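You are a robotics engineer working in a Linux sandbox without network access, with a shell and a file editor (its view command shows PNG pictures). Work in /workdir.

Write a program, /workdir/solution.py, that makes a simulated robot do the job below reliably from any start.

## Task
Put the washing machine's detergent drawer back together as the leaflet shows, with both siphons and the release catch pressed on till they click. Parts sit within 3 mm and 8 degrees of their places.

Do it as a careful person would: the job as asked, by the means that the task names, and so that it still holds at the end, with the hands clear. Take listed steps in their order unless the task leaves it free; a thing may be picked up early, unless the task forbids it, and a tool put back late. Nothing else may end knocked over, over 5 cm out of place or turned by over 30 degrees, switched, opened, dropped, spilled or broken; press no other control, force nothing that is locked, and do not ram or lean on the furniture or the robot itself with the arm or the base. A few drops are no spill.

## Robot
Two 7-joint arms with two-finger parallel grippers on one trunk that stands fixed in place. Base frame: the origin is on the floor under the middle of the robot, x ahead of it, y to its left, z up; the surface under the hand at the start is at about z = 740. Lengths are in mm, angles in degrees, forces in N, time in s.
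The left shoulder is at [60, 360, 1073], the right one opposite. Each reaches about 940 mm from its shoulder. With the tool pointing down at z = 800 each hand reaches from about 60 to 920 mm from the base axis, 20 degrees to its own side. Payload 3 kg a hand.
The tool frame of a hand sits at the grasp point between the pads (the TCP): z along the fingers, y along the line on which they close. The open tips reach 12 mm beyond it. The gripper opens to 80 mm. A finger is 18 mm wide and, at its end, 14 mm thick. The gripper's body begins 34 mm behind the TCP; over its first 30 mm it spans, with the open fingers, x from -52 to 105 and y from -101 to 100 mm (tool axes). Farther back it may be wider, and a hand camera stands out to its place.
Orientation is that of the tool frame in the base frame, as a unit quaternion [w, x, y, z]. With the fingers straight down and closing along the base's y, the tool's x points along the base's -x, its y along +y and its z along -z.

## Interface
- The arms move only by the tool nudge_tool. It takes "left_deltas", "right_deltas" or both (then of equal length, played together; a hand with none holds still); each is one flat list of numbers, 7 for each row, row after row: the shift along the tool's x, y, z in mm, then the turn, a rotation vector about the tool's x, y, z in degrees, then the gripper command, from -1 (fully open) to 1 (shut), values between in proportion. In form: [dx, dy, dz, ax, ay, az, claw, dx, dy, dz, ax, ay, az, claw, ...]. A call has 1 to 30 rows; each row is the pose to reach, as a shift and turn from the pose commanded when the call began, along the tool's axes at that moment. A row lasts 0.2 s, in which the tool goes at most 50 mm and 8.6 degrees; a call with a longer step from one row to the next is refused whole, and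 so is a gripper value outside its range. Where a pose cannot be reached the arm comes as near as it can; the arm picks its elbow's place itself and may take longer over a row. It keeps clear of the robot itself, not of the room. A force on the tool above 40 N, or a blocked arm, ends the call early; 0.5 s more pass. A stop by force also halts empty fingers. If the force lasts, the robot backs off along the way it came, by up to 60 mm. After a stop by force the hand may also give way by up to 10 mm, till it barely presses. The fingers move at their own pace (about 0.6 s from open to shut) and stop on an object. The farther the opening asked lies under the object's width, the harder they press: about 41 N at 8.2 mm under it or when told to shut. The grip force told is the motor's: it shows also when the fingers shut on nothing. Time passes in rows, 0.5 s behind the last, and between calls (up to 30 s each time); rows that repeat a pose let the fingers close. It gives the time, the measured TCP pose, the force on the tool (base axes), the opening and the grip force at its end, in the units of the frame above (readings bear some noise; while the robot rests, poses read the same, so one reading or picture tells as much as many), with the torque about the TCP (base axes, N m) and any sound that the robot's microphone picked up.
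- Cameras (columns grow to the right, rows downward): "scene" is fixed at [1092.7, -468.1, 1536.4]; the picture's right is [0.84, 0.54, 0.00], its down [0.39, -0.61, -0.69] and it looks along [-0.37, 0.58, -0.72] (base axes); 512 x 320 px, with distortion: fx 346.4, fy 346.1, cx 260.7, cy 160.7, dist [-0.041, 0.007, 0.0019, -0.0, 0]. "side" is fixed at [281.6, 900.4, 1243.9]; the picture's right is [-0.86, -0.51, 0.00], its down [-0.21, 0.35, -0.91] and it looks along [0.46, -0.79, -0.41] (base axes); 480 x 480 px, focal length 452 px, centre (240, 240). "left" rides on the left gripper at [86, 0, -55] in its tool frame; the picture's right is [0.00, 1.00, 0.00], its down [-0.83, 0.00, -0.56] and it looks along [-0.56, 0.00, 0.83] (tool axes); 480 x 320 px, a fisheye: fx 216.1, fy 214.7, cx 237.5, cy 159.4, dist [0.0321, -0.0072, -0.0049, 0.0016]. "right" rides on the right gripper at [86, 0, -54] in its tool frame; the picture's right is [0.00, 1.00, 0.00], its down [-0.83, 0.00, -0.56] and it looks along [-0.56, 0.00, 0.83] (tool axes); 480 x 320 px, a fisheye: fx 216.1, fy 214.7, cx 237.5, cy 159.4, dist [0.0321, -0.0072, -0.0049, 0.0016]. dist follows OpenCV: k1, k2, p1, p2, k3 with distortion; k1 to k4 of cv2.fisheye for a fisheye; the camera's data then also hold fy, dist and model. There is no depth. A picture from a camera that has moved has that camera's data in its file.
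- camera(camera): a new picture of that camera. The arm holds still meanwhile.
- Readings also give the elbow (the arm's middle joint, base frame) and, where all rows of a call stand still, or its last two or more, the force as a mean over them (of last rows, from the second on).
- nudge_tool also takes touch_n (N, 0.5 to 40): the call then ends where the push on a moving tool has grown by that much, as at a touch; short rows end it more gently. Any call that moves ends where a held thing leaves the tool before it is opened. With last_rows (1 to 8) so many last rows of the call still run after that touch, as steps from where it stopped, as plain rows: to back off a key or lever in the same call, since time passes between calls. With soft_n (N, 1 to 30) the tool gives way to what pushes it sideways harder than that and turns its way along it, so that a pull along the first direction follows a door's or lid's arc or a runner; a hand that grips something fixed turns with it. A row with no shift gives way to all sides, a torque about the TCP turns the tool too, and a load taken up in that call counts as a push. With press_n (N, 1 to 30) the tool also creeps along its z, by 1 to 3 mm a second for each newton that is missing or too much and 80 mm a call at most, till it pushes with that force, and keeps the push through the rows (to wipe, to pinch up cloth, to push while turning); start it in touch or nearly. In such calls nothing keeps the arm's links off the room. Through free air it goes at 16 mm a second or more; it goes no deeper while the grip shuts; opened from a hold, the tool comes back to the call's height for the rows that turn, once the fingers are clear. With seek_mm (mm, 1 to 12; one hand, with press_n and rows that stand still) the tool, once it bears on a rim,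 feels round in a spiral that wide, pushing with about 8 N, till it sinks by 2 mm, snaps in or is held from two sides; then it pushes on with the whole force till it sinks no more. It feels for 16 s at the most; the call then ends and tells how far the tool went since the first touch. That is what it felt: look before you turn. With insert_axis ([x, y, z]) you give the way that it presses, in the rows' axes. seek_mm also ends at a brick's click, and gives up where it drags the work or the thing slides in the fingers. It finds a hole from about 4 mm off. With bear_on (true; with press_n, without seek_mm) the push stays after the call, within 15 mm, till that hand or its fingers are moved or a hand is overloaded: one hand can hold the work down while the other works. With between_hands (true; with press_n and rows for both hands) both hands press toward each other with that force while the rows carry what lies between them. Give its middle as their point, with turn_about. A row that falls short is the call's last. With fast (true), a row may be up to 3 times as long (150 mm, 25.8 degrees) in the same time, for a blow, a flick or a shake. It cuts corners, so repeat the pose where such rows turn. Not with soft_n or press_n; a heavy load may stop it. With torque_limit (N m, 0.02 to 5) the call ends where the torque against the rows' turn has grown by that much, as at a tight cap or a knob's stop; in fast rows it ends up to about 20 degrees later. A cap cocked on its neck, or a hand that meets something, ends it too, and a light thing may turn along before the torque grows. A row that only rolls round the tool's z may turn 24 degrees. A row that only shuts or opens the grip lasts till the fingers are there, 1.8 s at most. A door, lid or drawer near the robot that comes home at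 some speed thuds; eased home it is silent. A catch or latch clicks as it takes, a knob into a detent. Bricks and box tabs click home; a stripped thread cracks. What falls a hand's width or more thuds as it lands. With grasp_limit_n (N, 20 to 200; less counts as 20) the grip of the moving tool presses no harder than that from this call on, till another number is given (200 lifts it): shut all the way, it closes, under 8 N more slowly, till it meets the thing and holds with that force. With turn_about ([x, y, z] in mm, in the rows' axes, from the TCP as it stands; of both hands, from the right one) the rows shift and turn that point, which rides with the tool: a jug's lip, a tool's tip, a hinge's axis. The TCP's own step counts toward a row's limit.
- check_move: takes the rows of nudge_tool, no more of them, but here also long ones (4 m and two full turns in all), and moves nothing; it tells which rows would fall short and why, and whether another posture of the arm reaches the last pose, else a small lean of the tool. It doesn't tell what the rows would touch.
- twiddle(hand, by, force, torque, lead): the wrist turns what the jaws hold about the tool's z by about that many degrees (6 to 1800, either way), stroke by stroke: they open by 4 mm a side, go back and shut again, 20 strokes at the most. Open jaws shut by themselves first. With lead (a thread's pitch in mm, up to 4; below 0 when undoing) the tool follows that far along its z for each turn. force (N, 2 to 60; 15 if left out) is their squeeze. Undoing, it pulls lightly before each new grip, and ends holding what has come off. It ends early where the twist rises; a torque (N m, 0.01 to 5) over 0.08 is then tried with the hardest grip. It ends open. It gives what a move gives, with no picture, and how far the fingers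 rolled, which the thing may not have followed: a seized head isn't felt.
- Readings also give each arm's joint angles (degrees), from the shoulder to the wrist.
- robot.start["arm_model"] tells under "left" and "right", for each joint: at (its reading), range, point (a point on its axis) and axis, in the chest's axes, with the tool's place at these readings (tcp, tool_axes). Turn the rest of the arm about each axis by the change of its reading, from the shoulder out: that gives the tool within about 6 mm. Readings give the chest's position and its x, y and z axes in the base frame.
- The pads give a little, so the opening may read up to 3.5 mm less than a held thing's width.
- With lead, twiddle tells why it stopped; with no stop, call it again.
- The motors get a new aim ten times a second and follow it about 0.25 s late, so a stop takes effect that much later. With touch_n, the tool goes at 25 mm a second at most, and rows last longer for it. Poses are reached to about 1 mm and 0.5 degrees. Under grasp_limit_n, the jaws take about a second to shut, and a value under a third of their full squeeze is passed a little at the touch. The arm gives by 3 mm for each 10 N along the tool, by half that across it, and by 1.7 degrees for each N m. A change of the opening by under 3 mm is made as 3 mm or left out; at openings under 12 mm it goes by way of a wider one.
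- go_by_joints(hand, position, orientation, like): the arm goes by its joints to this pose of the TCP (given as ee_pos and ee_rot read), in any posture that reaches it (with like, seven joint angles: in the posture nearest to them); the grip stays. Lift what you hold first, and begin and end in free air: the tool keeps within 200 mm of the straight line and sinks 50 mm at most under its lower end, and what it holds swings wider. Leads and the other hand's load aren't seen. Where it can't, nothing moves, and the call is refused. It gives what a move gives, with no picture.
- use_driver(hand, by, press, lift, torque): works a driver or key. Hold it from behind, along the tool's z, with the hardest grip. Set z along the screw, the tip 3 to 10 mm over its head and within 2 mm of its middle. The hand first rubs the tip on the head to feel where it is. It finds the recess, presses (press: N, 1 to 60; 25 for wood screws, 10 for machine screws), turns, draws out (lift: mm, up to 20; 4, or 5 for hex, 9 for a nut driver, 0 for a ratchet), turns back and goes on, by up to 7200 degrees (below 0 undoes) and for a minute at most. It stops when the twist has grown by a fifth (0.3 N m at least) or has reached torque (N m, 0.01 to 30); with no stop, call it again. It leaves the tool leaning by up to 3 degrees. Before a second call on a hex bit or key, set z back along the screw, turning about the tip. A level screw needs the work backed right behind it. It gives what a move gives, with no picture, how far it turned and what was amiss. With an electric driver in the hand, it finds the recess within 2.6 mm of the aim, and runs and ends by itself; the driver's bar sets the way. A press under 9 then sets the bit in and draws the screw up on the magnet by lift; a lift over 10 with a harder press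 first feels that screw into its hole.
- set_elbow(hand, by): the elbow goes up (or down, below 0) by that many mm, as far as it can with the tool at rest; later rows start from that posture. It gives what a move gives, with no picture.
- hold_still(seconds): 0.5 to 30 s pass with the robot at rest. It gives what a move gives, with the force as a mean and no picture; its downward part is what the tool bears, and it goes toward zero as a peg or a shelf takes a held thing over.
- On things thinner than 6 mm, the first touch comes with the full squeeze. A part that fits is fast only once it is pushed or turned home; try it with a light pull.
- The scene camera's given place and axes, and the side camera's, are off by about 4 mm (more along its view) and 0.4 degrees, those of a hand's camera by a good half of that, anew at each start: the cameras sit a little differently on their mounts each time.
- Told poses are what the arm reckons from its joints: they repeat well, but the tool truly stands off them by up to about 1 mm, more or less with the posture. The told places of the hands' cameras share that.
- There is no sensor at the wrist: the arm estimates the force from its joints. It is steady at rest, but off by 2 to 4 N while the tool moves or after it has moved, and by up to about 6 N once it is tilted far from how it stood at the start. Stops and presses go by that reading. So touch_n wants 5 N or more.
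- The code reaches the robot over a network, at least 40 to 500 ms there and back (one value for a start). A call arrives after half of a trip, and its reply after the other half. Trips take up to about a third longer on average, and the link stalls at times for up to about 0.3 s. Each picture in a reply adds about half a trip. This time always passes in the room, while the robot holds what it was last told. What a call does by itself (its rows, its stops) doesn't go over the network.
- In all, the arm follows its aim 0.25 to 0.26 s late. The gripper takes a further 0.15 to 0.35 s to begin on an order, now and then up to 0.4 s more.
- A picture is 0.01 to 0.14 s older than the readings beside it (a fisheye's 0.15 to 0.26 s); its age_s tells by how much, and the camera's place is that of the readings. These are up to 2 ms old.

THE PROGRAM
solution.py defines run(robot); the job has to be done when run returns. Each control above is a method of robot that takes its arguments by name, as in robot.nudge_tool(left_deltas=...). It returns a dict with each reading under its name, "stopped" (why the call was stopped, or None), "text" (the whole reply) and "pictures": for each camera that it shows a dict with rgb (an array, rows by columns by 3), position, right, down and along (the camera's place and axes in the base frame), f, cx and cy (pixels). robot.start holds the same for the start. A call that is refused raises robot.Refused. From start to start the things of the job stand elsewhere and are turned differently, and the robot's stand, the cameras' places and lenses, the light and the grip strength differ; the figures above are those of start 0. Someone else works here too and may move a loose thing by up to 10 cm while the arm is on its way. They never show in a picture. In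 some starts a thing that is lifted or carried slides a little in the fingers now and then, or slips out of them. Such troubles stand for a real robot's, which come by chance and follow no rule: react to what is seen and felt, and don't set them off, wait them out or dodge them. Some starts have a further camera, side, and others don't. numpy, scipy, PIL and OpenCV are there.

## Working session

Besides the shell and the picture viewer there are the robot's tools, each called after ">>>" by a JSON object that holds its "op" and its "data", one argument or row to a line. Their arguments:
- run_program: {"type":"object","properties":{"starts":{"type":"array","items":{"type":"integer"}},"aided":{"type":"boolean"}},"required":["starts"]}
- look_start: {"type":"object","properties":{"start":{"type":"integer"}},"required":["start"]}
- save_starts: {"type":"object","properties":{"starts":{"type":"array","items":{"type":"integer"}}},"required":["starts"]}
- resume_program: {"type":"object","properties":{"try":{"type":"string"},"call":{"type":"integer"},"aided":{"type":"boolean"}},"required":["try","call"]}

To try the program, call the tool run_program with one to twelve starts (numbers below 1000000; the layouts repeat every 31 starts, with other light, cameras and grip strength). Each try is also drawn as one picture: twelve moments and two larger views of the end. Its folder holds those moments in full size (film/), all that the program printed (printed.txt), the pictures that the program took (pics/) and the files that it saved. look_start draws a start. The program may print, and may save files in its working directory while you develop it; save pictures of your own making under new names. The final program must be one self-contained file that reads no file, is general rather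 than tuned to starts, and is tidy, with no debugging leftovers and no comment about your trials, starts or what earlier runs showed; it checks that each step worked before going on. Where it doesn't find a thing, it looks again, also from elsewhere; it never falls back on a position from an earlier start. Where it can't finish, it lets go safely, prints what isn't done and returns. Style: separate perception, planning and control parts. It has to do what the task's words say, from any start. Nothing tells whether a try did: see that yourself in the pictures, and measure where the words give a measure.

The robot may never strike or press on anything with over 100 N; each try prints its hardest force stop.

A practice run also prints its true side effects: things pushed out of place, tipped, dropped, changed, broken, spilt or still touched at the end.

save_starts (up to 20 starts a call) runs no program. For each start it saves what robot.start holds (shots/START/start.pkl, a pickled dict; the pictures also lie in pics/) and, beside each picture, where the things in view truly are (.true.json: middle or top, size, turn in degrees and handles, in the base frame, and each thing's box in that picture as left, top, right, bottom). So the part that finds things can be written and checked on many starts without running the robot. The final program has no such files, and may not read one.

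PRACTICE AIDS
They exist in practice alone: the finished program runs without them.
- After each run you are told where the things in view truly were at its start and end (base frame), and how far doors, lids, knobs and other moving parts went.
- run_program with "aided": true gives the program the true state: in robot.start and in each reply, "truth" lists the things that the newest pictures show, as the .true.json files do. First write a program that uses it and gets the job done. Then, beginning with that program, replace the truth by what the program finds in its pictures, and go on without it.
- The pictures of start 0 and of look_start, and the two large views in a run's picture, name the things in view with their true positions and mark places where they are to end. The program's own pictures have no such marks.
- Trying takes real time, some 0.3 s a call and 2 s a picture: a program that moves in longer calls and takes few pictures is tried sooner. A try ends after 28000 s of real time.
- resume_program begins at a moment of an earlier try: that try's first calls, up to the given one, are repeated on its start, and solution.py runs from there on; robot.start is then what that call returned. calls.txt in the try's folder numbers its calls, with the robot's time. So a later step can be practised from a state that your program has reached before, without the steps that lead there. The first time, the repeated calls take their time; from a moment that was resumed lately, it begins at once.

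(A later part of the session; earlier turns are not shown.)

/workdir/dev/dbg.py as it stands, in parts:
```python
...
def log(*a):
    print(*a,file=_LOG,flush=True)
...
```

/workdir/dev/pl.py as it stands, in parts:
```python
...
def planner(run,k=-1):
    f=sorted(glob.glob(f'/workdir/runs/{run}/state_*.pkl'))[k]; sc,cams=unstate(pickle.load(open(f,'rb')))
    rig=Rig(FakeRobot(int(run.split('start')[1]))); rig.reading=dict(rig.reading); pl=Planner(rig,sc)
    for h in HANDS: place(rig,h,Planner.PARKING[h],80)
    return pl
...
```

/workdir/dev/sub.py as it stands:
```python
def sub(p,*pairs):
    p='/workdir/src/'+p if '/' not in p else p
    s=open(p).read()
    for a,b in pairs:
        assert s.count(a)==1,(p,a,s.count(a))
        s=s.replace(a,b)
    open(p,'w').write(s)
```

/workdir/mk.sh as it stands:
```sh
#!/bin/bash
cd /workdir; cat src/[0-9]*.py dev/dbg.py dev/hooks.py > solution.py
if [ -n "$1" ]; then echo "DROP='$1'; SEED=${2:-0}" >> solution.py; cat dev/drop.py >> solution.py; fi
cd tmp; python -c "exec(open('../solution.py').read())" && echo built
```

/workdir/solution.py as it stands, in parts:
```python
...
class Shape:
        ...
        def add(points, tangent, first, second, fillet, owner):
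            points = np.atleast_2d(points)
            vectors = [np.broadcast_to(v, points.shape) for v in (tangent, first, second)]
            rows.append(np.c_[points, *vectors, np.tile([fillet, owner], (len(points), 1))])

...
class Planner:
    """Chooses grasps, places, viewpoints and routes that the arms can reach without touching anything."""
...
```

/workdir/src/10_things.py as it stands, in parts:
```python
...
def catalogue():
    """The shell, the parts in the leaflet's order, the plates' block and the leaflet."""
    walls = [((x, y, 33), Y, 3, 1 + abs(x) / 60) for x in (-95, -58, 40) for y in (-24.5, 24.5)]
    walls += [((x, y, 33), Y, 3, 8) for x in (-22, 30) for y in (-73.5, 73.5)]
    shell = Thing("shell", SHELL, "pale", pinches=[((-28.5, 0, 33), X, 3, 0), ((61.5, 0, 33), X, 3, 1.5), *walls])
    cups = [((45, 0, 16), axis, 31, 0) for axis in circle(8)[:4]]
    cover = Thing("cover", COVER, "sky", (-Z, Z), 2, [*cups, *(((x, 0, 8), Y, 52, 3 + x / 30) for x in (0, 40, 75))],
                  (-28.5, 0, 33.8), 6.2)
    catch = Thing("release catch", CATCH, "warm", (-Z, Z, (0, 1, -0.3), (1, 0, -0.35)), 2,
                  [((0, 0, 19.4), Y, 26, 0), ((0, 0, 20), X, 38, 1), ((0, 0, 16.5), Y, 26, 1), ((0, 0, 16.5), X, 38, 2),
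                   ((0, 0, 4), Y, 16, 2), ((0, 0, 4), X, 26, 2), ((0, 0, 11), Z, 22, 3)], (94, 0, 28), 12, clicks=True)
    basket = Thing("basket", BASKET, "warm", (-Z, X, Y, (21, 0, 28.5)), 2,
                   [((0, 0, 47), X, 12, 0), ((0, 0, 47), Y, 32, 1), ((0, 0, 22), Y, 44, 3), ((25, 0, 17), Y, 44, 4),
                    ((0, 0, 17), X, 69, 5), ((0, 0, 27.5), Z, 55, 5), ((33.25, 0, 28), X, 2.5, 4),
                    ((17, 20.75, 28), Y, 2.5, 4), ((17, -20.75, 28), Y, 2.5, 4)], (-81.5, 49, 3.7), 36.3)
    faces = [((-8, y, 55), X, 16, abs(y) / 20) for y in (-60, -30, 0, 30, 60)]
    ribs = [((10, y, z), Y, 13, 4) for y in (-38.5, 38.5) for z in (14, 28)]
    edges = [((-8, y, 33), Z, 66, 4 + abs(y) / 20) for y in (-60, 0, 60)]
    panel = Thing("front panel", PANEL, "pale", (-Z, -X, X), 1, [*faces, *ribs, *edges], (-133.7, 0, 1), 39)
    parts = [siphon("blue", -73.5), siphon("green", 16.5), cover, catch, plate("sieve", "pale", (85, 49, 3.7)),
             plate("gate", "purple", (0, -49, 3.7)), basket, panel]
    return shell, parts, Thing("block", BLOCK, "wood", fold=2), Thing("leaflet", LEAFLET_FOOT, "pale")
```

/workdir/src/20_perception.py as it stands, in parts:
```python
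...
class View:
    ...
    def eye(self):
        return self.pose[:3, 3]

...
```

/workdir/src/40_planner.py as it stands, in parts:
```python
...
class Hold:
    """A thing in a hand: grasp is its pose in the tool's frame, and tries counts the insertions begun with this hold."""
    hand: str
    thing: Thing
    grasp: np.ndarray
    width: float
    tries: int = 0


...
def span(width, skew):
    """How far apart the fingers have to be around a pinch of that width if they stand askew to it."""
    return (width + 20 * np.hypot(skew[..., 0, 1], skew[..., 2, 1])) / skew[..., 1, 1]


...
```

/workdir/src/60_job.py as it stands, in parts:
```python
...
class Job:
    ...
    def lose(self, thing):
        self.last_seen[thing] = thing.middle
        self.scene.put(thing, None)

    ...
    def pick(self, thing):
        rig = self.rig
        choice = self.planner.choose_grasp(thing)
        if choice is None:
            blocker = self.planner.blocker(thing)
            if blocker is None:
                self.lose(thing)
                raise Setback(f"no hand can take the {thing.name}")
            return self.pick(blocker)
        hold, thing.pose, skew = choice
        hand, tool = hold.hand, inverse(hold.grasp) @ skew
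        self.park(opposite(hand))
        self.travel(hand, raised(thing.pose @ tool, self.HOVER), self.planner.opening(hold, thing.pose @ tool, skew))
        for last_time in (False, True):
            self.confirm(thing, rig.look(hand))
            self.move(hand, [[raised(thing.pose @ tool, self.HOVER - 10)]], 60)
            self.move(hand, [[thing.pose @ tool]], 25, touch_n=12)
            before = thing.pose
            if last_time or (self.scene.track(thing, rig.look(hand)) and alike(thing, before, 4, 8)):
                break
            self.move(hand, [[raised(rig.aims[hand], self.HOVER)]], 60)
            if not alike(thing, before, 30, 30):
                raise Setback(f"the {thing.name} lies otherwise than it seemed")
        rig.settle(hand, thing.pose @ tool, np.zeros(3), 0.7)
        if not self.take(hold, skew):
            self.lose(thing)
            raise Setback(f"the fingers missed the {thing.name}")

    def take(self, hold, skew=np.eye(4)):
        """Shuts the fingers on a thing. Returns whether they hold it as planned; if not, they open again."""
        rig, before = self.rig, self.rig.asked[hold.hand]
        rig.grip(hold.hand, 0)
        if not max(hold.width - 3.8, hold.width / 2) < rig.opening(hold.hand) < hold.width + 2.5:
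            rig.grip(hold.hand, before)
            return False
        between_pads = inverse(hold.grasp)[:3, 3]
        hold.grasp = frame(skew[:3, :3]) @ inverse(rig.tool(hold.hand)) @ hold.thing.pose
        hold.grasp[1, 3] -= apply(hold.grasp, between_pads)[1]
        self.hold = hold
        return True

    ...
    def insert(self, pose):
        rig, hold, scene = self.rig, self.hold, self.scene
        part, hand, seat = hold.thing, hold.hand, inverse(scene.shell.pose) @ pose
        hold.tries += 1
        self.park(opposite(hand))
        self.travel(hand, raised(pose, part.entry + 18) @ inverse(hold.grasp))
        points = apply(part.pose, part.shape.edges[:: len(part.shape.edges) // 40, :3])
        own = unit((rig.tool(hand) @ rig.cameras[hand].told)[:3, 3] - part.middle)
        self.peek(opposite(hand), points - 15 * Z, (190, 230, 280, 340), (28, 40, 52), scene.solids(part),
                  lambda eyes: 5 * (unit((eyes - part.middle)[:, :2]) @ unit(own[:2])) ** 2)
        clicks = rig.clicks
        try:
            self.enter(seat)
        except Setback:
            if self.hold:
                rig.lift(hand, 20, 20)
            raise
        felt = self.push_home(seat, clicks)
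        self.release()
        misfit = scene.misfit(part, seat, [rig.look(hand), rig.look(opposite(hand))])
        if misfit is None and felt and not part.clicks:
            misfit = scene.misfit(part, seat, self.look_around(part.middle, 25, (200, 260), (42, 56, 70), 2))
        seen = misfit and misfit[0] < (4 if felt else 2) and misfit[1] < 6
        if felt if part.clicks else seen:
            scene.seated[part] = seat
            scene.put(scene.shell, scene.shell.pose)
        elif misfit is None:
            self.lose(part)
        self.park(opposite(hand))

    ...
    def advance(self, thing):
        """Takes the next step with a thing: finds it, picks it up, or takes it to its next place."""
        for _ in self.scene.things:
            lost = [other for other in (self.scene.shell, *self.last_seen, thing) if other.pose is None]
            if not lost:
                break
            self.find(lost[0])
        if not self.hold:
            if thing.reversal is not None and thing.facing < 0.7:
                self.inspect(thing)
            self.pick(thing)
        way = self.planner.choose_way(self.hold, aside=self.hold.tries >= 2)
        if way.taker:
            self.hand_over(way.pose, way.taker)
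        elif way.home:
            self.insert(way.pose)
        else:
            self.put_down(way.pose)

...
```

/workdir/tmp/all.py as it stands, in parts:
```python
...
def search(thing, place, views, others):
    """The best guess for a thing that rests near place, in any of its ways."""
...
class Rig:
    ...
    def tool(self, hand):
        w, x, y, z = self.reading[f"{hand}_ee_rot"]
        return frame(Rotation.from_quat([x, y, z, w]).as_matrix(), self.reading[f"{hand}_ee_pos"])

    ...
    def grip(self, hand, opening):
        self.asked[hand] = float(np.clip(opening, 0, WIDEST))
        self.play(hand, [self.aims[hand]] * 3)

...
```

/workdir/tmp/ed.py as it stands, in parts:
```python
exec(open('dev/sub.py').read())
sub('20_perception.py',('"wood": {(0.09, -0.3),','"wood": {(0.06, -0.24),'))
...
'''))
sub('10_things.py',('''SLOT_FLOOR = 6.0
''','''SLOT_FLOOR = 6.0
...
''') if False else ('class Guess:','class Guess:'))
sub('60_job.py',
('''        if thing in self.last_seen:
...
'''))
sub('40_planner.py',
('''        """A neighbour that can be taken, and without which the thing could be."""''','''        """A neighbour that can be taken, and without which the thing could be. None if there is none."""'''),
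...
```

```bash
cd /workdir && cat dev/hooks.py | head -80; cat dev/dbg.py | head -60
```

```text
def _fmt(x):
    if isinstance(x,Guess): return f'<{x.evidence:.0f} c{x.contrast:.2f} e{x.edges:.2f} s{x.skin:.2f}>'
    if isinstance(x,Thing): return x.name
    if isinstance(x,Way): return f'Way({x.cost:.1f} {_fmt(x.pose)} {x.home} {_fmt(x.taker)})'
    if isinstance(x,Hold): return f'Hold({x.hand} {x.thing.name} w{x.width})'
    if isinstance(x,np.ndarray) and x.shape==(4,4): return f'[{x[0,3]:.1f} {x[1,3]:.1f} {x[2,3]:.1f} y{heading(x[:3,0]):.1f} t{np.degrees(np.arccos(np.clip(x[2,2],-1,1))):.1f}]'
    if isinstance(x,(list,tuple)): return '('+' '.join(_fmt(y) for y in x)+')'
    if isinstance(x,View): return f'v{getattr(x,"n","")}'
    if isinstance(x,(float,np.floating)): return f'{x:.2f}'
    if callable(x): return 'f'
    return str(x)
def _err(th):
    T=_ROBOT.truth.get(NAMES.get(th.name))
    if T is None or th.pose is None: return ''
    return f' err {th.middle-T["centre"]} tilt {T["tilt"]}'
_C=[0]
def _state(job): return dict(poses={t.name:t.pose for t in [*job.scene.things,job.scene.leaflet]},facing={t.name:t.facing for t in job.scene.things},seated={t.name:s for t,s in job.scene.seated.items()},low=job.scene.low,high=job.scene.high,mounts={h:dict(c.mount.__dict__) for h,c in job.rig.cameras.items()},tints={h:c.table_tints for h,c in job.rig.cameras.items()},hold=job.hold and (job.hold.hand,job.hold.thing.name,job.hold.grasp,job.hold.width),asked=job.rig.asked)
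def _wrap(cls,name,before=False):
    f=getattr(cls,name)
    def g(self,*a,**k):
        if before: log(f'== {name}',_fmt(a))
        t=_tm.process_time(); LAST.clear()
        if cls is Scene and name!='chart':
            def enc(x): return ('T',x.name) if isinstance(x,Thing) else ('H',x.hand,x.thing.name,x.grasp,x.width) if isinstance(x,Hold) else ('V',x.n,[(gripper,l[1]) and l[1] for l in x.limbs]) if isinstance(x,View) else ('L',[enc(y) for y in x]) if isinstance(x,list) else ('X',x)
            _pk.dump(dict(name=name,args=[enc(x) for x in a],state=_state(_JOB)),open(f'call_{_N[0]-1:03d}_{name}_{_C[0]:03d}.pkl','wb')); _C[0]+=1
        try: r=f(self,*a,**k)
        except Setback as e:
            if name=='advance': log('!! SETBACK',e)
            raise
        except Exception as e:
            if name=='advance':
                import traceback; log('!! CRASH',traceback.format_exc()); print('CRASH',repr(e))
            raise
        th=next((x.thing if isinstance(x,Hold) else x for x in a if isinstance(x,(Thing,Hold))),None)
        if not before or name=='push_home': log(f'-- {name}',_fmt(a[:3]) if cls is not Scene else _fmt([x for x in a if not isinstance(x,np.ndarray)]),'->',_fmt(r),_fmt(LAST) if LAST else '',(_fmt(th.pose)+_err(th)) if th and cls is Scene else '',f'{_tm.process_time()-t:.1f}s')
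        return r
    setattr(cls,name,g)
for n in ('locate','track','gauge','misfit','scrutinise','doubts','sightings'): _wrap(Scene,n)
for n in ('choose_grasp','choose_way','blocker'): _wrap(Planner,n)
for n in ('advance','pick','put_down','insert','find','inspect','push_home','line_up','hand_over'): _wrap(Job,n,True)
_look=Rig.look
def _look2(self,h):
    v=_look(self,h); v.n=_N[0]-1; return v
Rig.look=_look2
_run=run
def run(robot):
    global _ROBOT,_JOB
    _ROBOT=_Spy(robot); job=_JOB=Job(_ROBOT)
    _adv=job.advance
    def adv(th):
        _pk.dump(_state(job),open(f'state_{_ROBOT.n:04d}.pkl','wb'))
        if not hasattr(job,'told'): job.told=1; log('mounts',[c.mount.base[:3,3] for c in job.rig.cameras.values()],[c.mount.delta for c in job.rig.cameras.values()],'room',job.scene.low,job.scene.high,_fmt(job.scene.leaflet.pose),*[t.name+_err(t)+'\n' for t in job.scene.things])
        _adv(th)
    job.advance=adv
    try: job.run()
    finally: log('trouble',repr(job.trouble)); log('cpu',_tm.process_time(),'wall',_tm.time()-_T0)


# ---- development aids ----
import pickle as _pk, time as _tm
_LOG=open('log.txt','w'); _N=[0]; _T0=_tm.time()
def log(*a):
    print(*a,file=_LOG,flush=True)
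class _Spy:
    def __init__(s,r): s.r=r; s.start=r.start; s.Refused=r.Refused; s.n=0; s.last=r.start; s.truth={}; s.see(r.start)
    def see(s,rep):
        for t in rep.get('truth',[]): s.truth[t['name']]=t
    def __getattr__(s,name):
        def f(**k):
            try: rep=getattr(s.r,name)(**k)
            except s.Refused as e: log('!! REFUSED',name,e); raise
            s.n+=1; s.see(rep)
            if name=='camera':
                d=dict(s.last); d.update(rep); d.pop('arm_model',None); d['cam']=k['camera']; d['call']=s.n
                _pk.dump(d,open(f'snap_{_N[0]:03d}_.pkl','wb')); log(f'  [{s.n}] snap {_N[0]} {k["camera"]}'); _N[0]+=1
            elif name=='check_move': log(f'  [{s.n}] check',rep['text'][:160])
            else:
                s.last=rep; h=k.get('hand') or ('left' if 'left_deltas' in k else 'right' if 'right_deltas' in k else getattr(s,'h','left')); s.h=h
                extra=[l for l in rep['text'].split('\n') if not l.startswith(('t:','left_','right_','chest','left joints','right joints'))]
                log(f'  [{s.n}] t={rep["t"]} {name[:5]} {h[0]} n={len(k.get(h+"_deltas",[]))//7}',{a:np.round(b).tolist() if a=='like' else b for a,b in k.items() if 'deltas' not in a and a not in('hand','position','orientation')} or '',rep[h+'_ee_pos'],'F',rep[h+'_contact_force'],'o',rep[h+'_opening'],'q',[round(x) for x in rep[h+'_joint angles']],*extra)
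            return rep
        return f
np.set_printoptions(suppress=True,precision=2,linewidth=170)
def tpose(t):
    n=t['name']; P=shift(t['centre'][0],t['centre'][1],t['foot_top_z'][0])@turn(Z,t['yaw'])
    if 'shell' in n: return SHELL,P@shift(6,0,0),np.eye(4)
    if 'cover' in n: return COVER,P,np.eye(4)
    if 'siphon' in n: return SIPHON,P,shift(14.5,0,9.5)@turn(Y,-90)
    if 'panel' in n: return PANEL,P@shift(1.5,0,0),np.eye(4)
    return {'release catch':CATCH,'liquid gate':PLATE,'fluff sieve':PLATE,'tab basket':BASKET,'slotted block':BLOCK}[n],P,np.eye(4)
NAMES={'shell':'detergent drawer shell','blue siphon':'blue siphon','green siphon':'green siphon','cover':'siphon cover','release catch':'release catch','sieve':'fluff sieve','gate':'liquid gate','basket':'tab basket','front panel':'front panel','block':'slotted block'}
```

```bash
cd /workdir && W=220 ./lg 019_start103 | grep -v "doubts\|sightings" | sed -n '/basket slipped/,/== insert/p' | head -50
```

```text
!! SETBACK the basket slipped out of the fingers
== advance (basket)
== find (basket)
-- scrutinise (basket (v80 v81 v82)) -> True (<10470 c0.91 e0.68 s0.88> <10470 c0.91 e0.68 s0.88> <10481 c0.91 e0.68 s0.88> <10063 c0.88 e0.48 s0.81>) [723.6 -423.0 762.0 y108.7 t90.0]
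== pick (basket)
-- choose_grasp (basket) -> (Hold(right basket w12.0) [723.6 -423.0 762.0 y108.7 t90.0] [0.0 0.0 0.0 y0.0 t0.0])
-- track (basket v83) -> True (<3400 c0.78 e0.68 s0.97> <3401 c0.78 e0.68 s0.97>) [725.2 -421.9 761.5 y108.8 t90.0]
!! SETBACK the right hand was stopped: stopped in row 6 (right hand): the force on the tool changed by as much as was asked; the commanded pose now lies on the row's line, as far along as the tool got
== advance (basket)
== pick (basket)
-- choose_grasp (basket) -> (Hold(right basket w12.0) [725.2 -421.9 761.5 y108.8 t90.0] [0.0 0.0 0.0 y0.0 t0.0])
-- track (basket v84) -> True (<2129 c0.82 e0.64 s1.00> <2129 c0.82 e0.64 s1.00>) [726.4 -422.2 761.2 y108.4 t90.0]
-- track (basket v85) -> True (<621 c0.62 e0.69 s0.85> <625 c0.62 e0.70 s0.86>) [727.2 -421.9 761.1 y108.5 t90.0]
-- choose_way (Hold(right basket w12.0)) -> Way(13.9 [456.2 -386.2 762.0 y-120.0 t90.0] False None)
== put_down ([456.2 -386.2 762.0 y-120.0 t90.0])
-- gauge (Hold(right basket w12.0) (v86)) -> True ((0.67 0.67 98) ((0.71 98 [-0.2 0. -0.8 -0.3 -0.2 0.1] [0.6 0.1 0.2 0.3 0.8 0.3]))) [455.7 -386.3 780.4 y-119.7 t90.0]
-- track (basket v87) -> True (<1330 c0.68 e0.71 s0.91> <1329 c0.68 e0.71 s0.91>) [457.1 -386.8 761.0 y-119.5 t90.0]
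== advance (basket)
== pick (basket)
-- choose_grasp (basket) -> (Hold(right basket w12.0) [457.1 -386.8 761.0 y60.5 t90.0] [0.0 0.0 0.0 y0.0 t0.0])
-- track (basket v88) -> True (<2666 c0.95 e0.84 s0.98> <2666 c0.95 e0.84 s0.98>) [458.4 -387.4 760.7 y60.3 t89.9]
-- track (basket v89) -> True (<3179 c0.91 e0.74 s0.96> <3179 c0.91 e0.75 s0.96>) [458.4 -387.4 761.3 y60.3 t90.2]
-- choose_way (Hold(right basket w12.0)) -> Way(4.2 [640.3 -48.2 742.9 y-115.6 t0.3] True None)
== insert ([640.3 -48.2 742.9 y-115.6 t0.3])
```

```bash
cd /workdir && cat > dev/t50.py <<'E'
import re,glob,collections,numpy as np,sys
D=collections.defaultdict(list)
for f in sorted(glob.glob('runs/01[5-9]*/log.txt')+glob.glob('runs/02*/log.txt')):
    L=open(f).read().split('\n'); 
    for i,l in enumerate(L):
        m=re.match(r'-- choose_grasp \((.*?)\) -> \(Hold\((\w+) .*? w([\d.]+)\) \[.*?\] \[(.*?)\]',l)
        if not m: continue
        name,hand,w,sk=m.groups(); w=float(w); sk=[float(x.lstrip('yt')) for x in sk.split()]
        tr=0; o=[]
        for k in L[i+1:i+80]:
            if k.startswith('-- track'): tr+=1
            if k.startswith(('-- choose','==')): break
            mm=re.search(r' o ([\d.]+) ',k)
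            if tr>=2 and mm: o.append(float(mm[1]))
        if o and len(o)>1:
            if abs(sk[3])+abs(sk[4])>1: print('skew',f[5:17],name,w,sk,round(min(o)-w,1))
            else: D[name,w].append(min(o)-w)
for k,v in sorted(D.items()): print(k,len(v),np.round(np.percentile(v,[0,10,50,90,100]),1))
E
python dev/t50.py | awk '!s[$0]++' | cut -c1-130
```

```text
skew 017_start88/ blue siphon 19.0 [0.0, 0.0, 0.0, 0.0, 12.0] -1.2
skew 017_start94/ sieve 32.0 [0.0, 0.0, 0.0, -12.0, 0.0] -1.6
skew 018_start117 blue siphon 29.0 [0.0, 0.0, 0.0, 10.4, 6.0] -0.8
skew 018_start118 release catch 26.0 [0.0, 0.0, 0.0, 0.0, 12.0] 0.4
skew 018_start121 green siphon 19.0 [0.0, 0.0, 0.0, 30.7, 17.8] 10.4
skew 018_start121 green siphon 19.0 [0.0, 0.0, 0.0, 30.7, 17.9] -1.1
skew 019_start109 release catch 38.0 [0.0, 0.0, 0.0, -10.4, 6.0] -0.5
skew 019_start98/ release catch 38.0 [0.0, 0.0, 0.0, 22.5, 8.2] 6.2
skew 019_start98/ release catch 38.0 [0.0, 0.0, 0.0, 22.5, 8.2] 6.0
skew 019_start98/ release catch 38.0 [0.0, 0.0, 0.0, 22.5, 8.2] 5.8
('basket', 12.0) 17 [-0.9 -0.8 -0.1  0.   0.2]
('basket', 32.0) 3 [-2.7 -2.7 -2.7  3.2  4.7]
('basket', 44.0) 2 [-10.1  -9.1  -5.1  -1.1  -0.1]
('blue siphon', 19.0) 55 [-1.7 -1.4 -1.1 -0.8 -0.6]
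('cover', 31.0) 18 [-1.1 -1.  -0.9 -0.8 -0.7]
('cover', 52.0) 1 [-0.7 -0.7 -0.7 -0.7 -0.7]
('front panel', 13.0) 11 [0.3 0.4 0.7 0.7 0.7]
('front panel', 16.0) 23 [1.9 1.9 2.  2.1 2.2]
('front panel', 66.0) 1 [-0.5 -0.5 -0.5 -0.5 -0.5]
('gate', 4.0) 1 [-0.9 -0.9 -0.9 -0.9 -0.9]
('gate', 12.0) 26 [-12.   -6.4  -0.6  -0.3   0.1]
('gate', 32.0) 10 [-3.3 -3.  -2.8 -2.8 -2.7]
('gate', 45.0) 2 [-1.8 -1.8 -1.6 -1.5 -1.5]
('green siphon', 19.0) 63 [-1.6 -1.4 -1.2 -0.8 -0.5]
('green siphon', 29.0) 2 [-0.4 -0.4 -0.4 -0.4 -0.4]
('release catch', 22.0) 1 [-0.4 -0.4 -0.4 -0.4 -0.4]
('release catch', 26.0) 17 [-1.  -1.  -0.8 -0.7  5.8]
('release catch', 38.0) 12 [-1.2 -1.1 -0.9 -0.6  0.1]
('shell', 3.0) 10 [-0.3 -0.2 -0.1 -0.1 -0.1]
('sieve', 12.0) 24 [-8.  -0.8 -0.6 -0.4  0.1]
('sieve', 32.0) 1 [-3. -3. -3. -3. -3.]
('sieve', 45.0) 3 [-1.7 -1.7 -1.5 -1.4 -1.4]
```

```bash
cd /workdir && cat dev/sub.py && python - <<'E'
exec(open('dev/sub.py').read())
sub('40_planner.py',
('''    """A thing in a hand: grasp is its pose in the tool's frame, and tries counts the insertions begun with this hold."""''',
 '''    """A thing in a hand: grasp is its pose in the tool's frame; with no chances left to insert it, it is put aside."""'''),
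('    tries: int = 0','    chances: int = 2'))
sub('60_job.py',
('''        if not self.take(hold, skew):
            self.lose(thing)
''','''        if not self.take(hold, skew):
            self.planner.shunned[hand].append(rig.tool(hand))
            self.lose(thing)
'''),
('''        """Shuts the fingers on a thing. Returns whether they hold it as planned; if not, they open again."""
        rig, before = self.rig, self.rig.asked[hold.hand]
        rig.grip(hold.hand, 0)
        if not max(hold.width - 3.8, hold.width / 2) < rig.opening(hold.hand) < hold.width + 2.5:
''','''        """Shuts the fingers on a thing. Returns whether they hold it; if not, they open again.

        A thing that skewed fingers have not turned is held well enough to be put aside."""
        rig, before = self.rig, self.rig.asked[hold.hand]
        rig.grip(hold.hand, 0)
        opening = rig.opening(hold.hand)
        if hold.width + 1.5 < opening < span(hold.width, skew) + 1:
            skew, hold.width, hold.chances = np.eye(4), opening + 1, 0
        elif not max(hold.width - 3.8, hold.width / 2) < opening < hold.width + 2.5:
'''),
('        hold.tries += 1\n','        hold.chances -= 1\n'),
('aside=self.hold.tries >= 2','aside=self.hold.chances < 1'))
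sub('10_things.py',('X, 16, abs(y) / 20)','X, 18, abs(y) / 20)'))
E
./mk.sh
```

```text
def sub(p,*pairs):
    p='/workdir/src/'+p if '/' not in p else p
    s=open(p).read()
    for a,b in pairs:
        assert s.count(a)==1,(p,a,s.count(a))
        s=s.replace(a,b)
    open(p,'w').write(s)
built
```

>>> {"op": "run_program", "data": {
  "starts": [98,111,122,123,124,125,126,127,128,129,142,150]
}}

```text
start 98: the program ran to its end; ended at 697 s after 411 calls; force stops 0; side effects: none; picture: runs/020_start98/film.png
truly, at the start (base frame, mm): detergent drawer shell middle [613.0, 23.0, 760.0], turned -15.0 degrees; liquid gate middle [818.0, -261.0, 774.0], turned -82.0 degrees; fluff sieve middle [827.0, -331.0, 774.0], turned -82.0 degrees; tab basket middle [727.0, -178.0, 767.0], turned -59.0 degrees; siphon cover middle [710.0, 234.0, 750.0], turned 163.0 degrees; front panel middle [579.0, 390.0, 773.0], turned -20.0 degrees; blue siphon middle [828.0, 88.0, 749.0], turned 151.0 degrees; green siphon middle [871.0, -116.0, 749.0], turned -18.0 degrees; release catch middle [814.0, -181.0, 751.0], turned -48.0 degrees; slotted block middle [823.0, -296.0, 750.0], turned -82.0 degrees
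truly, at the end (base frame, mm): detergent drawer shell middle [537.0, 5.0, 760.0], turned -46.0 degrees; liquid gate middle [505.0, -33.0, 772.0], turned -46.0 degrees; fluff sieve middle [636.0, -26.0, 773.0], turned -46.0 degrees; tab basket middle [520.0, 93.0, 771.0], turned -47.0 degrees; siphon cover middle [521.0, 22.0, 784.0], turned 134.0 degrees; front panel middle [447.0, 100.0, 774.0], turned -46.0 degrees; blue siphon middle [490.0, 54.0, 759.0], turned -69.0 degrees; green siphon middle [552.0, -11.0, 759.0], turned -46.0 degrees; release catch middle [606.0, -67.0, 779.0], turned -46.0 degrees
The drawer is put together.

start 111: the program ran to its end; ended at 791 s after 444 calls; force stops 0; side effects: none; picture: runs/020_start111/film.png
truly, at the start (base frame, mm): detergent drawer shell middle [650.0, 19.0, 760.0], turned -44.0 degrees; liquid gate middle [684.0, -213.0, 774.0], turned -122.0 degrees; fluff sieve middle [647.0, -272.0, 774.0], turned -122.0 degrees; tab basket middle [621.0, -360.0, 767.0], turned -11.0 degrees; siphon cover middle [918.0, 370.0, 750.0], turned 48.0 degrees; front panel middle [702.0, 304.0, 773.0], turned 178.0 degrees; blue siphon middle [583.0, 370.0, 749.0], turned 66.0 degrees; green siphon middle [870.0, -119.0, 749.0], turned -176.0 degrees; release catch middle [832.0, -235.0, 751.0], turned -99.0 degrees; slotted block middle [666.0, -243.0, 750.0], turned -122.0 degrees
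truly, at the end (base frame, mm): detergent drawer shell middle [539.0, 9.0, 760.0], turned -45.0 degrees; liquid gate middle [508.0, -30.0, 773.0], turned -45.0 degrees; fluff sieve middle [638.0, -22.0, 772.0], turned -45.0 degrees; tab basket middle [520.0, 96.0, 771.0], turned -45.0 degrees; siphon cover middle [523.0, 25.0, 784.0], turned -45.0 degrees; front panel middle [447.0, 101.0, 774.0], turned -45.0 degrees; blue siphon middle [491.0, 57.0, 759.0], turned 24.0 degrees; green siphon middle [554.0, -7.0, 759.0], turned 168.0 degrees; release catch middle [609.0, -62.0, 779.0], turned -46.0 degrees; slotted block middle [666.0, -243.0, 750.0], turned -122.0 degrees
The drawer is put together.

start 122: the program ran to its end; ended at 715 s after 441 calls; force stops 0; side effects: none; picture: runs/020_start122/film.png
truly, at the start (base frame, mm): detergent drawer shell middle [665.0, 226.0, 760.0], turned 37.0 degrees; liquid gate middle [823.0, -92.0, 774.0], turned -118.0 degrees; fluff sieve middle [790.0, -154.0, 774.0], turned -118.0 degrees; tab basket middle [602.0, -279.0, 767.0], turned -161.0 degrees; siphon cover middle [857.0, 270.0, 750.0], turned -90.0 degrees; front panel middle [657.0, 513.0, 773.0], turned 74.0 degrees; blue siphon middle [854.0, 398.0, 749.0], turned 110.0 degrees; green siphon middle [681.0, -8.0, 749.0], turned -50.0 degrees; release catch middle [727.0, -362.0, 751.0], turned -160.0 degrees; slotted block middle [806.0, -123.0, 750.0], turned -118.0 degrees
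truly, at the end (base frame, mm): detergent drawer shell middle [498.0, 35.0, 760.0], turned 82.0 degrees; liquid gate middle [547.0, 35.0, 772.0], turned 82.0 degrees; fluff sieve middle [462.0, 132.0, 772.0], turned 82.0 degrees; tab basket middle [439.0, -34.0, 771.0], turned 82.0 degrees; siphon cover middle [495.0, 13.0, 784.0], turned 82.0 degrees; front panel middle [481.0, -94.0, 774.0], turned 82.0 degrees; blue siphon middle [489.0, -32.0, 759.0], turned 106.0 degrees; green siphon middle [501.0, 58.0, 759.0], turned 103.0 degrees; release catch middle [512.0, 134.0, 779.0], turned -98.0 degrees
The drawer is put together.

start 123: the program ran to its end; ended at 801 s after 440 calls; force stops 0; side effects: none; picture: runs/020_start123/film.png
truly, at the start (base frame, mm): detergent drawer shell middle [657.0, 15.0, 760.0], turned 13.0 degrees; liquid gate middle [812.0, -159.0, 774.0], turned -114.0 degrees; fluff sieve middle [783.0, -222.0, 774.0], turned -114.0 degrees; tab basket middle [817.0, -420.0, 767.0], turned 150.0 degrees; siphon cover middle [539.0, 378.0, 750.0], turned 109.0 degrees; front panel middle [698.0, 364.0, 773.0], turned 5.0 degrees; blue siphon middle [535.0, 165.0, 749.0], turned 118.0 degrees; green siphon middle [658.0, -297.0, 749.0], turned -37.0 degrees; release catch middle [709.0, -231.0, 751.0], turned 107.0 degrees; slotted block middle [797.0, -190.0, 750.0], turned -114.0 degrees
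truly, at the end (base frame, mm): detergent drawer shell middle [534.0, -63.0, 760.0], turned 13.0 degrees; liquid gate middle [550.0, -110.0, 773.0], turned 13.0 degrees; fluff sieve middle [611.0, 5.0, 772.0], turned 13.0 degrees; tab basket middle [450.0, -32.0, 771.0], turned -167.0 degrees; siphon cover middle [511.0, -68.0, 784.0], turned 13.0 degrees; front panel middle [406.0, -91.0, 774.0], turned 13.0 degrees; blue siphon middle [468.0, -77.0, 759.0], turned 35.0 degrees; green siphon middle [555.0, -58.0, 759.0], turned -9.0 degrees; release catch middle [631.0, -40.0, 779.0], turned -167.0 degrees
The drawer is put together.

start 124: the program ran to its end; ended at 740 s after 465 calls; force stops 0; side effects: none; picture: runs/020_start124/film.png
truly, at the start (base frame, mm): detergent drawer shell middle [635.0, 102.0, 760.0], turned 53.0 degrees; liquid gate middle [793.0, -187.0, 774.0], turned -87.0 degrees; fluff sieve middle [797.0, -256.0, 774.0], turned -87.0 degrees; tab basket middle [735.0, -95.0, 767.0], turned -4.0 degrees; siphon cover middle [852.0, 434.0, 750.0], turned 12.0 degrees; front panel middle [660.0, 330.0, 773.0], turned -123.0 degrees; blue siphon middle [873.0, 58.0, 749.0], turned -135.0 degrees; green siphon middle [670.0, -240.0, 749.0], turned 70.0 degrees; release catch middle [658.0, -181.0, 751.0], turned -128.0 degrees; slotted block middle [795.0, -221.0, 750.0], turned -87.0 degrees
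truly, at the end (base frame, mm): detergent drawer shell middle [518.0, -5.0, 760.0], turned 67.0 degrees; liquid gate middle [566.0, -19.0, 772.0], turned 68.0 degrees; fluff sieve middle [508.0, 97.0, 772.0], turned 68.0 degrees; tab basket middle [444.0, -57.0, 771.0], turned 68.0 degrees; siphon cover middle [510.0, -25.0, 784.0], turned 67.0 degrees; front panel middle [469.0, -126.0, 774.0], turned 67.0 degrees; blue siphon middle [492.0, -68.0, 759.0], turned 91.0 degrees; green siphon middle [527.0, 15.0, 759.0], turned -45.0 degrees; release catch middle [557.0, 87.0, 779.0], turned -113.0 degrees
The drawer is put together.

start 125: the program ran to its end; ended at 690 s after 408 calls; force stops 0; side effects: none; picture: runs/020_start125/film.png
truly, at the start (base frame, mm): detergent drawer shell middle [540.0, -203.0, 760.0], turned -79.0 degrees; liquid gate middle [817.0, -219.0, 774.0], turned -79.0 degrees; fluff sieve middle [830.0, -288.0, 774.0], turned -79.0 degrees; tab basket middle [583.0, -527.0, 767.0], turned 99.0 degrees; siphon cover middle [793.0, 231.0, 750.0], turned 173.0 degrees; front panel middle [512.0, 266.0, 773.0], turned 71.0 degrees; blue siphon middle [643.0, 171.0, 749.0], turned -166.0 degrees; green siphon middle [764.0, 107.0, 749.0], turned 77.0 degrees; release catch middle [725.0, -166.0, 751.0], turned -122.0 degrees; slotted block middle [823.0, -253.0, 750.0], turned -79.0 degrees
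truly, at the end (base frame, mm): detergent drawer shell middle [479.0, -133.0, 760.0], turned -94.0 degrees; liquid gate middle [429.0, -136.0, 772.0], turned 86.0 degrees; fluff sieve middle [521.0, -227.0, 772.0], turned -94.0 degrees; tab basket middle [533.0, -61.0, 771.0], turned 86.0 degrees; siphon cover middle [480.0, -110.0, 784.0], turned -94.0 degrees; front panel middle [488.0, -3.0, 774.0], turned -94.0 degrees; blue siphon middle [484.0, -65.0, 759.0], turned 64.0 degrees; green siphon middle [477.0, -155.0, 759.0], turned 86.0 degrees; release catch middle [472.0, -232.0, 779.0], turned -94.0 degrees
The drawer is put together.

start 126: the program ran to its end; ended at 1064 s after 588 calls; force stops 0; side effects: none; picture: runs/020_start126/film.png
truly, at the start (base frame, mm): detergent drawer shell middle [740.0, 71.0, 760.0], turned 170.0 degrees; liquid gate middle [803.0, -88.0, 774.0], turned -81.0 degrees; fluff sieve middle [814.0, -157.0, 774.0], turned -81.0 degrees; tab basket middle [650.0, -374.0, 767.0], turned -113.0 degrees; siphon cover middle [756.0, 360.0, 750.0], turned -99.0 degrees; front panel middle [529.0, 434.0, 773.0], turned -105.0 degrees; blue siphon middle [873.0, 255.0, 749.0], turned 58.0 degrees; green siphon middle [609.0, -195.0, 749.0], turned 61.0 degrees; release catch middle [540.0, -15.0, 751.0], turned 79.0 degrees; slotted block middle [808.0, -123.0, 750.0], turned -81.0 degrees
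truly, at the end (base frame, mm): detergent drawer shell middle [506.0, -120.0, 760.0], turned -174.0 degrees; liquid gate middle [495.0, -71.0, 772.0], turned -174.0 degrees; fluff sieve middle [421.0, -179.0, 772.0], turned 6.0 degrees; tab basket middle [586.0, -161.0, 771.0], turned 7.0 degrees; siphon cover middle [528.0, -117.0, 784.0], turned -174.0 degrees; front panel middle [635.0, -106.0, 774.0], turned -174.0 degrees; blue siphon middle [573.0, -113.0, 759.0], turned 6.0 degrees; green siphon middle [484.0, -122.0, 759.0], turned 20.0 degrees; release catch middle [407.0, -131.0, 779.0], turned -174.0 degrees
The drawer is put together.

start 127: the program ran to its end; ended at 791 s after 402 calls; force stops 0; side effects: none; picture: runs/020_start127/film.png
truly, at the start (base frame, mm): detergent drawer shell middle [736.0, 7.0, 760.0], turned 45.0 degrees; liquid gate middle [777.0, -277.0, 774.0], turned -74.0 degrees; fluff sieve middle [797.0, -344.0, 774.0], turned -74.0 degrees; tab basket middle [567.0, -270.0, 767.0], turned -141.0 degrees; siphon cover middle [828.0, 292.0, 750.0], turned 21.0 degrees; front panel middle [693.0, 455.0, 773.0], turned 155.0 degrees; blue siphon middle [673.0, 260.0, 749.0], turned 6.0 degrees; green siphon middle [682.0, -379.0, 749.0], turned 4.0 degrees; release catch middle [839.0, -182.0, 751.0], turned 12.0 degrees; slotted block middle [787.0, -310.0, 750.0], turned -74.0 degrees
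truly, at the end (base frame, mm): detergent drawer shell middle [516.0, 16.0, 760.0], turned 91.0 degrees; liquid gate middle [565.0, 23.0, 772.0], turned -89.0 degrees; fluff sieve middle [466.0, 107.0, 772.0], turned 90.0 degrees; tab basket middle [467.0, -60.0, 771.0], turned 91.0 degrees; siphon cover middle [516.0, -7.0, 784.0], turned 91.0 degrees; front panel middle [518.0, -114.0, 774.0], turned 91.0 degrees; blue siphon middle [516.0, -52.0, 759.0], turned 90.0 degrees; green siphon middle [516.0, 38.0, 759.0], turned -89.0 degrees; release catch middle [515.0, 116.0, 779.0], turned 91.0 degrees
The drawer is put together.

start 128: the program ran to its end; ended at 577 s after 382 calls; force stops 0; side effects: none; picture: runs/020_start128/film.png
truly, at the start (base frame, mm): detergent drawer shell middle [633.0, 205.0, 760.0], turned 47.0 degrees; liquid gate middle [737.0, -111.0, 774.0], turned -113.0 degrees; fluff sieve middle [709.0, -176.0, 774.0], turned -113.0 degrees; tab basket middle [637.0, -11.0, 767.0], turned -117.0 degrees; siphon cover middle [842.0, 338.0, 750.0], turned 82.0 degrees; front panel middle [611.0, 539.0, 773.0], turned -62.0 degrees; blue siphon middle [695.0, 449.0, 749.0], turned -152.0 degrees; green siphon middle [785.0, 18.0, 749.0], turned -21.0 degrees; release catch middle [829.0, -58.0, 751.0], turned 67.0 degrees
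truly, at the end (base frame, mm): detergent drawer shell middle [462.0, 51.0, 760.0], turned 91.0 degrees; liquid gate middle [511.0, 58.0, 772.0], turned -89.0 degrees; fluff sieve middle [411.0, 141.0, 772.0], turned 92.0 degrees; tab basket middle [415.0, -26.0, 771.0], turned 91.0 degrees; siphon cover middle [462.0, 28.0, 784.0], turned 92.0 degrees; front panel middle [465.0, -79.0, 774.0], turned 91.0 degrees; blue siphon middle [463.0, -17.0, 759.0], turned -89.0 degrees; green siphon middle [461.0, 73.0, 759.0], turned 92.0 degrees; release catch middle [459.0, 151.0, 779.0], turned 92.0 degrees
The drawer is put together.

start 129: the program ran to its end; ended at 632 s after 427 calls; force stops 0; side effects: none; picture: runs/020_start129/film.png
truly, at the start (base frame, mm): detergent drawer shell middle [613.0, 23.0, 760.0], turned -15.0 degrees; liquid gate middle [818.0, -261.0, 774.0], turned -82.0 degrees; fluff sieve middle [827.0, -331.0, 774.0], turned -82.0 degrees; tab basket middle [727.0, -178.0, 767.0], turned -59.0 degrees; siphon cover middle [710.0, 234.0, 750.0], turned 163.0 degrees; front panel middle [579.0, 390.0, 773.0], turned -20.0 degrees; blue siphon middle [828.0, 88.0, 749.0], turned 151.0 degrees; green siphon middle [871.0, -116.0, 749.0], turned -18.0 degrees; release catch middle [814.0, -181.0, 751.0], turned -48.0 degrees; slotted block middle [823.0, -296.0, 750.0], turned -82.0 degrees
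truly, at the end (base frame, mm): detergent drawer shell middle [535.0, 3.0, 760.0], turned -46.0 degrees; liquid gate middle [504.0, -35.0, 772.0], turned -46.0 degrees; fluff sieve middle [634.0, -27.0, 772.0], turned -46.0 degrees; tab basket middle [517.0, 92.0, 771.0], turned -46.0 degrees; siphon cover middle [520.0, 20.0, 784.0], turned 134.0 degrees; front panel middle [444.0, 96.0, 774.0], turned -46.0 degrees; blue siphon middle [488.0, 52.0, 759.0], turned -24.0 degrees; green siphon middle [551.0, -12.0, 759.0], turned -45.0 degrees; release catch middle [605.0, -68.0, 779.0], turned -46.0 degrees
The drawer is put together.

start 142: the program ran to its end; ended at 710 s after 434 calls; force stops 0; side effects: none; picture: runs/020_start142/film.png
truly, at the start (base frame, mm): detergent drawer shell middle [650.0, 19.0, 760.0], turned -44.0 degrees; liquid gate middle [684.0, -213.0, 774.0], turned -122.0 degrees; fluff sieve middle [647.0, -272.0, 774.0], turned -122.0 degrees; tab basket middle [621.0, -360.0, 767.0], turned -11.0 degrees; siphon cover middle [918.0, 370.0, 750.0], turned 48.0 degrees; front panel middle [702.0, 304.0, 773.0], turned 178.0 degrees; blue siphon middle [583.0, 370.0, 749.0], turned 66.0 degrees; green siphon middle [870.0, -119.0, 749.0], turned -176.0 degrees; release catch middle [832.0, -235.0, 751.0], turned -99.0 degrees; slotted block middle [666.0, -243.0, 750.0], turned -122.0 degrees
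truly, at the end (base frame, mm): detergent drawer shell middle [557.0, 7.0, 760.0], turned -59.0 degrees; liquid gate middle [517.0, -23.0, 772.0], turned -59.0 degrees; fluff sieve middle [645.0, -46.0, 772.0], turned -59.0 degrees; tab basket middle [559.0, 96.0, 771.0], turned -59.0 degrees; siphon cover middle [544.0, 26.0, 784.0], turned -59.0 degrees; front panel middle [488.0, 118.0, 774.0], turned -59.0 degrees; blue siphon middle [521.0, 65.0, 759.0], turned 10.0 degrees; green siphon middle [568.0, -12.0, 759.0], turned 146.0 degrees; release catch middle [608.0, -78.0, 779.0], turned -59.0 degrees; slotted block middle [666.0, -243.0, 750.0], turned -122.0 degrees
The drawer is put together.

start 150: the program ran to its end; ended at 1041 s after 552 calls; force stops 0; side effects: none; picture: runs/020_start150/film.png
truly, at the start (base frame, mm): detergent drawer shell middle [612.0, 48.0, 760.0], turned 90.0 degrees; liquid gate middle [780.0, -185.0, 774.0], turned -90.0 degrees; fluff sieve middle [780.0, -255.0, 774.0], turned -90.0 degrees; tab basket middle [769.0, -108.0, 767.0], turned -97.0 degrees; siphon cover middle [641.0, 254.0, 750.0], turned 7.0 degrees; front panel middle [570.0, 463.0, 773.0], turned -11.0 degrees; blue siphon middle [637.0, 364.0, 749.0], turned -67.0 degrees; green siphon middle [687.0, -152.0, 749.0], turned 177.0 degrees; release catch middle [851.0, -286.0, 751.0], turned -15.0 degrees; slotted block middle [780.0, -220.0, 750.0], turned -90.0 degrees
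truly, at the end (base frame, mm): detergent drawer shell middle [519.0, -5.0, 760.0], turned 74.0 degrees; liquid gate middle [568.0, -13.0, 772.0], turned -106.0 degrees; fluff sieve middle [496.0, 95.0, 772.0], turned 74.0 degrees; tab basket middle [452.0, -65.0, 771.0], turned 74.0 degrees; siphon cover middle [513.0, -27.0, 784.0], turned -106.0 degrees; front panel middle [483.0, -131.0, 774.0], turned 74.0 degrees; blue siphon middle [500.0, -71.0, 759.0], turned 99.0 degrees; green siphon middle [525.0, 16.0, 759.0], turned 53.0 degrees; release catch middle [546.0, 91.0, 779.0], turned 74.0 degrees
The drawer is put together.
```

```bash
cd /workdir; ./sb 020; awk 'length>120{n++} END{print n" long lines"}' src/[0-9]*.py; awk 'length>130{print FILENAME": "FNR": "length}' src/[0-9]*.py
```

```text
020_start111: shell is not where it was
020_start122: 
020_start123: green siphon slipped out of the fingers
020_start124: green siphon slipped out of the fingers
020_start125: 
020_start126: 2 green siphon slipped out of the fingers;green siphon is not where it was;sieve slipped out of the fingers
020_start127: 
020_start128: 
020_start129: 
020_start142: 
020_start150: 2 gate slipped out of the fingers
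020_start98: 
67 long lines
src/27_scene.py: 6: 131
src/27_scene.py: 35: 143
src/27_scene.py: 165: 135
src/27_scene.py: 169: 144
src/40_planner.py: 88: 138
src/40_planner.py: 224: 134
src/40_planner.py: 377: 131
src/60_job.py: 169: 136
```

```bash
cd /workdir && cat dev/score.py; ls runs/020_start150 | grep -v "pkl" ; cat runs/020_start150/printed.txt | cut -c1-300 | head; cat dev/drop.py
```

```text
"""score: end poses relative to the shell, from the last truths that the aided run saw"""
import sys,glob,re
for pat in sys.argv[1:]:
  for f in sorted(glob.glob(f'/workdir/runs/{pat}*/log.txt')):
    t=open(f).read(); F=[abs(float(x)) for m in re.findall(r' F \[(.*?)\]',t) for x in m.split(',')]
    print(f.split('/')[-2],'maxF',max(F),'stops',len(re.findall('stopped',t)),'setbacks',t.count('!! SETBACK'),re.findall(r'cpu ([\d]+)',t))
calls.txt
film
film.png
log.txt
pics
printed.txt
solution.py
The drawer is put together.

# ---- drops for testing the recovery ----
_reach=Job.reach; _DROPPED=set(); _RNG=None
def _reach2(self,hand,goal,opening=WIDEST):
    global _RNG
    rig,hold=self.rig,self.hold
    if _RNG is None: _RNG=np.random.default_rng(int(abs(rig.robot.start['pictures']['left']['rgb'].astype(int).sum()))+SEED)
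    if hold and hold.hand==hand and hold.thing.name not in _DROPPED and hold.thing.name in DROP:
        _DROPPED.add(hold.thing.name)
        r=next(self.planner.routes(hand,goal,0,hold),None)
        if r:
            path=r[0]; u=_RNG.random(); k=0 if u<0.4 else int(len(path)*(u-0.4)/0.6*(1 if u>0.8 else 0.5))
            if k==0: self.move(hand,[[raised(rig.tool(hand),_RNG.uniform(50,100))]],160)
            else: self.move(hand,[path[:1],path[1:k+1]],160)
            log('## DROP',hold.thing.name,_fmt(hold.thing.pose))
            rig.asked[hand]=hold.width+6
            rig.follow(hand,[[shift(*_RNG.normal(0,25,2),10)@rig.aims[hand]]],50)
            rig.grip(hand,hold.width+30); rig.grip(hand,0); self.check_hold()
    return _reach(self,hand,goal,opening)
Job.reach=_reach2
_persist=Job.persist
def _persist2(self,step,done,attempts=9):
    thing=self.scene.due
    if _persist(self,step,done,attempts) or attempts!=9: return done()
    log('## GAVE UP',thing.name); print('GAVE UP',thing.name,self.trouble)
    _persist(self,self.withdraw,self.clear,2)
    self.scene.parts=[p for p in self.scene.parts if p is not thing]; self.last_seen.pop(thing,0)
    return True
Job.persist=_persist2
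```

View /workdir/runs/020_start150/film.png

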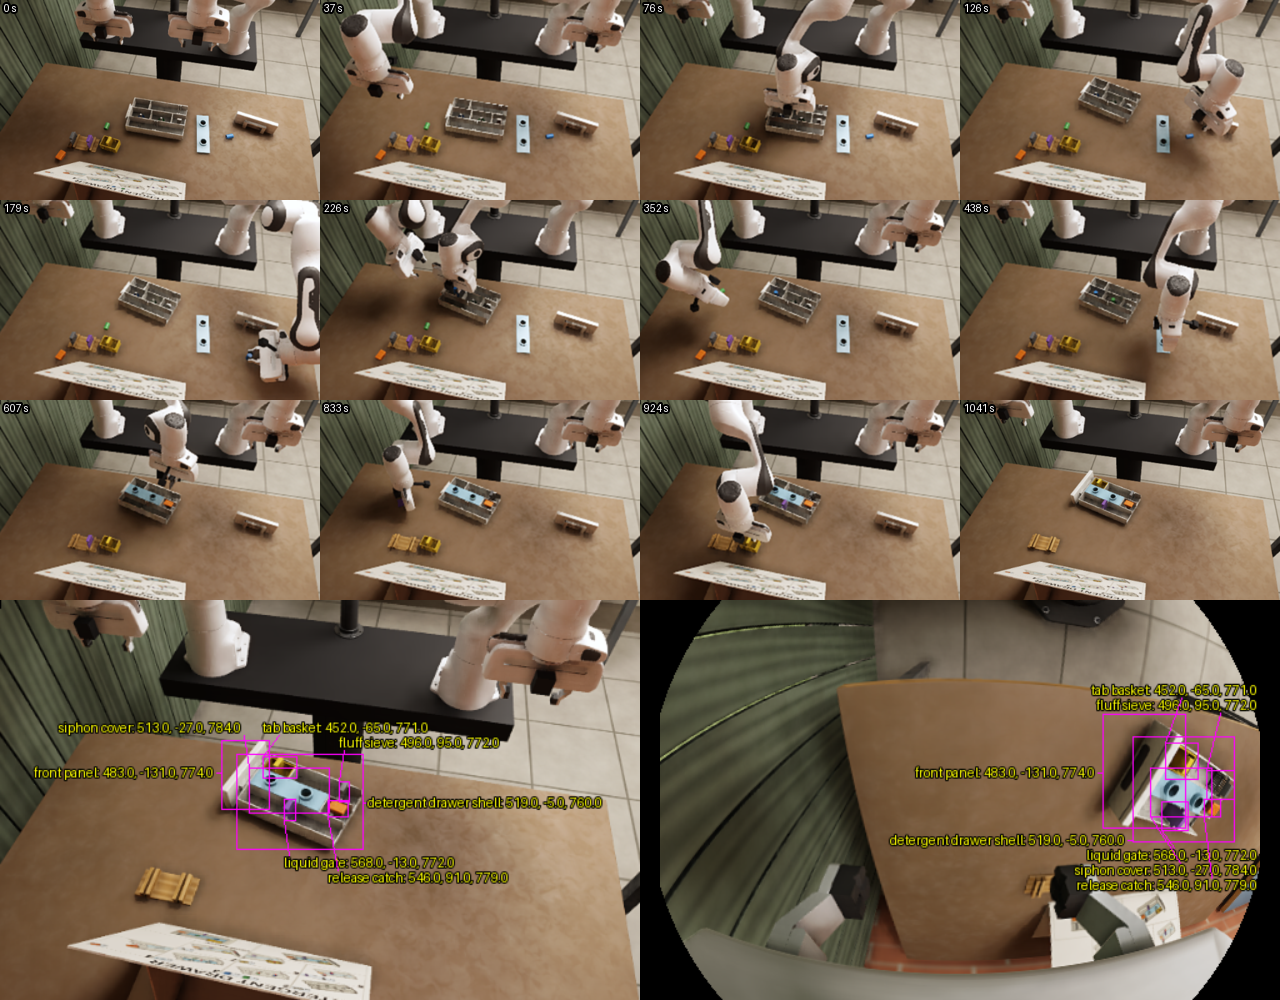

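```bash
cd /workdir && cat > dev/skew.py <<'E'

# ---- forced skews for testing ----
_cg=Planner.choose_grasp; _SK=set(); _RS=np.random.default_rng()
def _cg2(self,thing):
    if thing.name in ('blue siphon','green siphon','release catch','basket','gate') and thing.name not in _SK:
        _SK.add(thing.name)
        lean,slew=[(0,24),(0,-24),(0,36),(0,-36),(22,0),(0,12),(0,-24),(0,24)][_RS.integers(8)]
        self.SKEWS=[(0,0,lean,slew)]; r=_cg(self,thing); del self.SKEWS
        if r: log('## SKEW',thing.name,lean,slew); return r
    return _cg(self,thing)
Planner.choose_grasp=_cg2
E
./mk.sh && cat dev/skew.py >> solution.py && cd tmp && python -c "exec(open('../solution.py').read())" && echo ok
```

```text
built
ok
```

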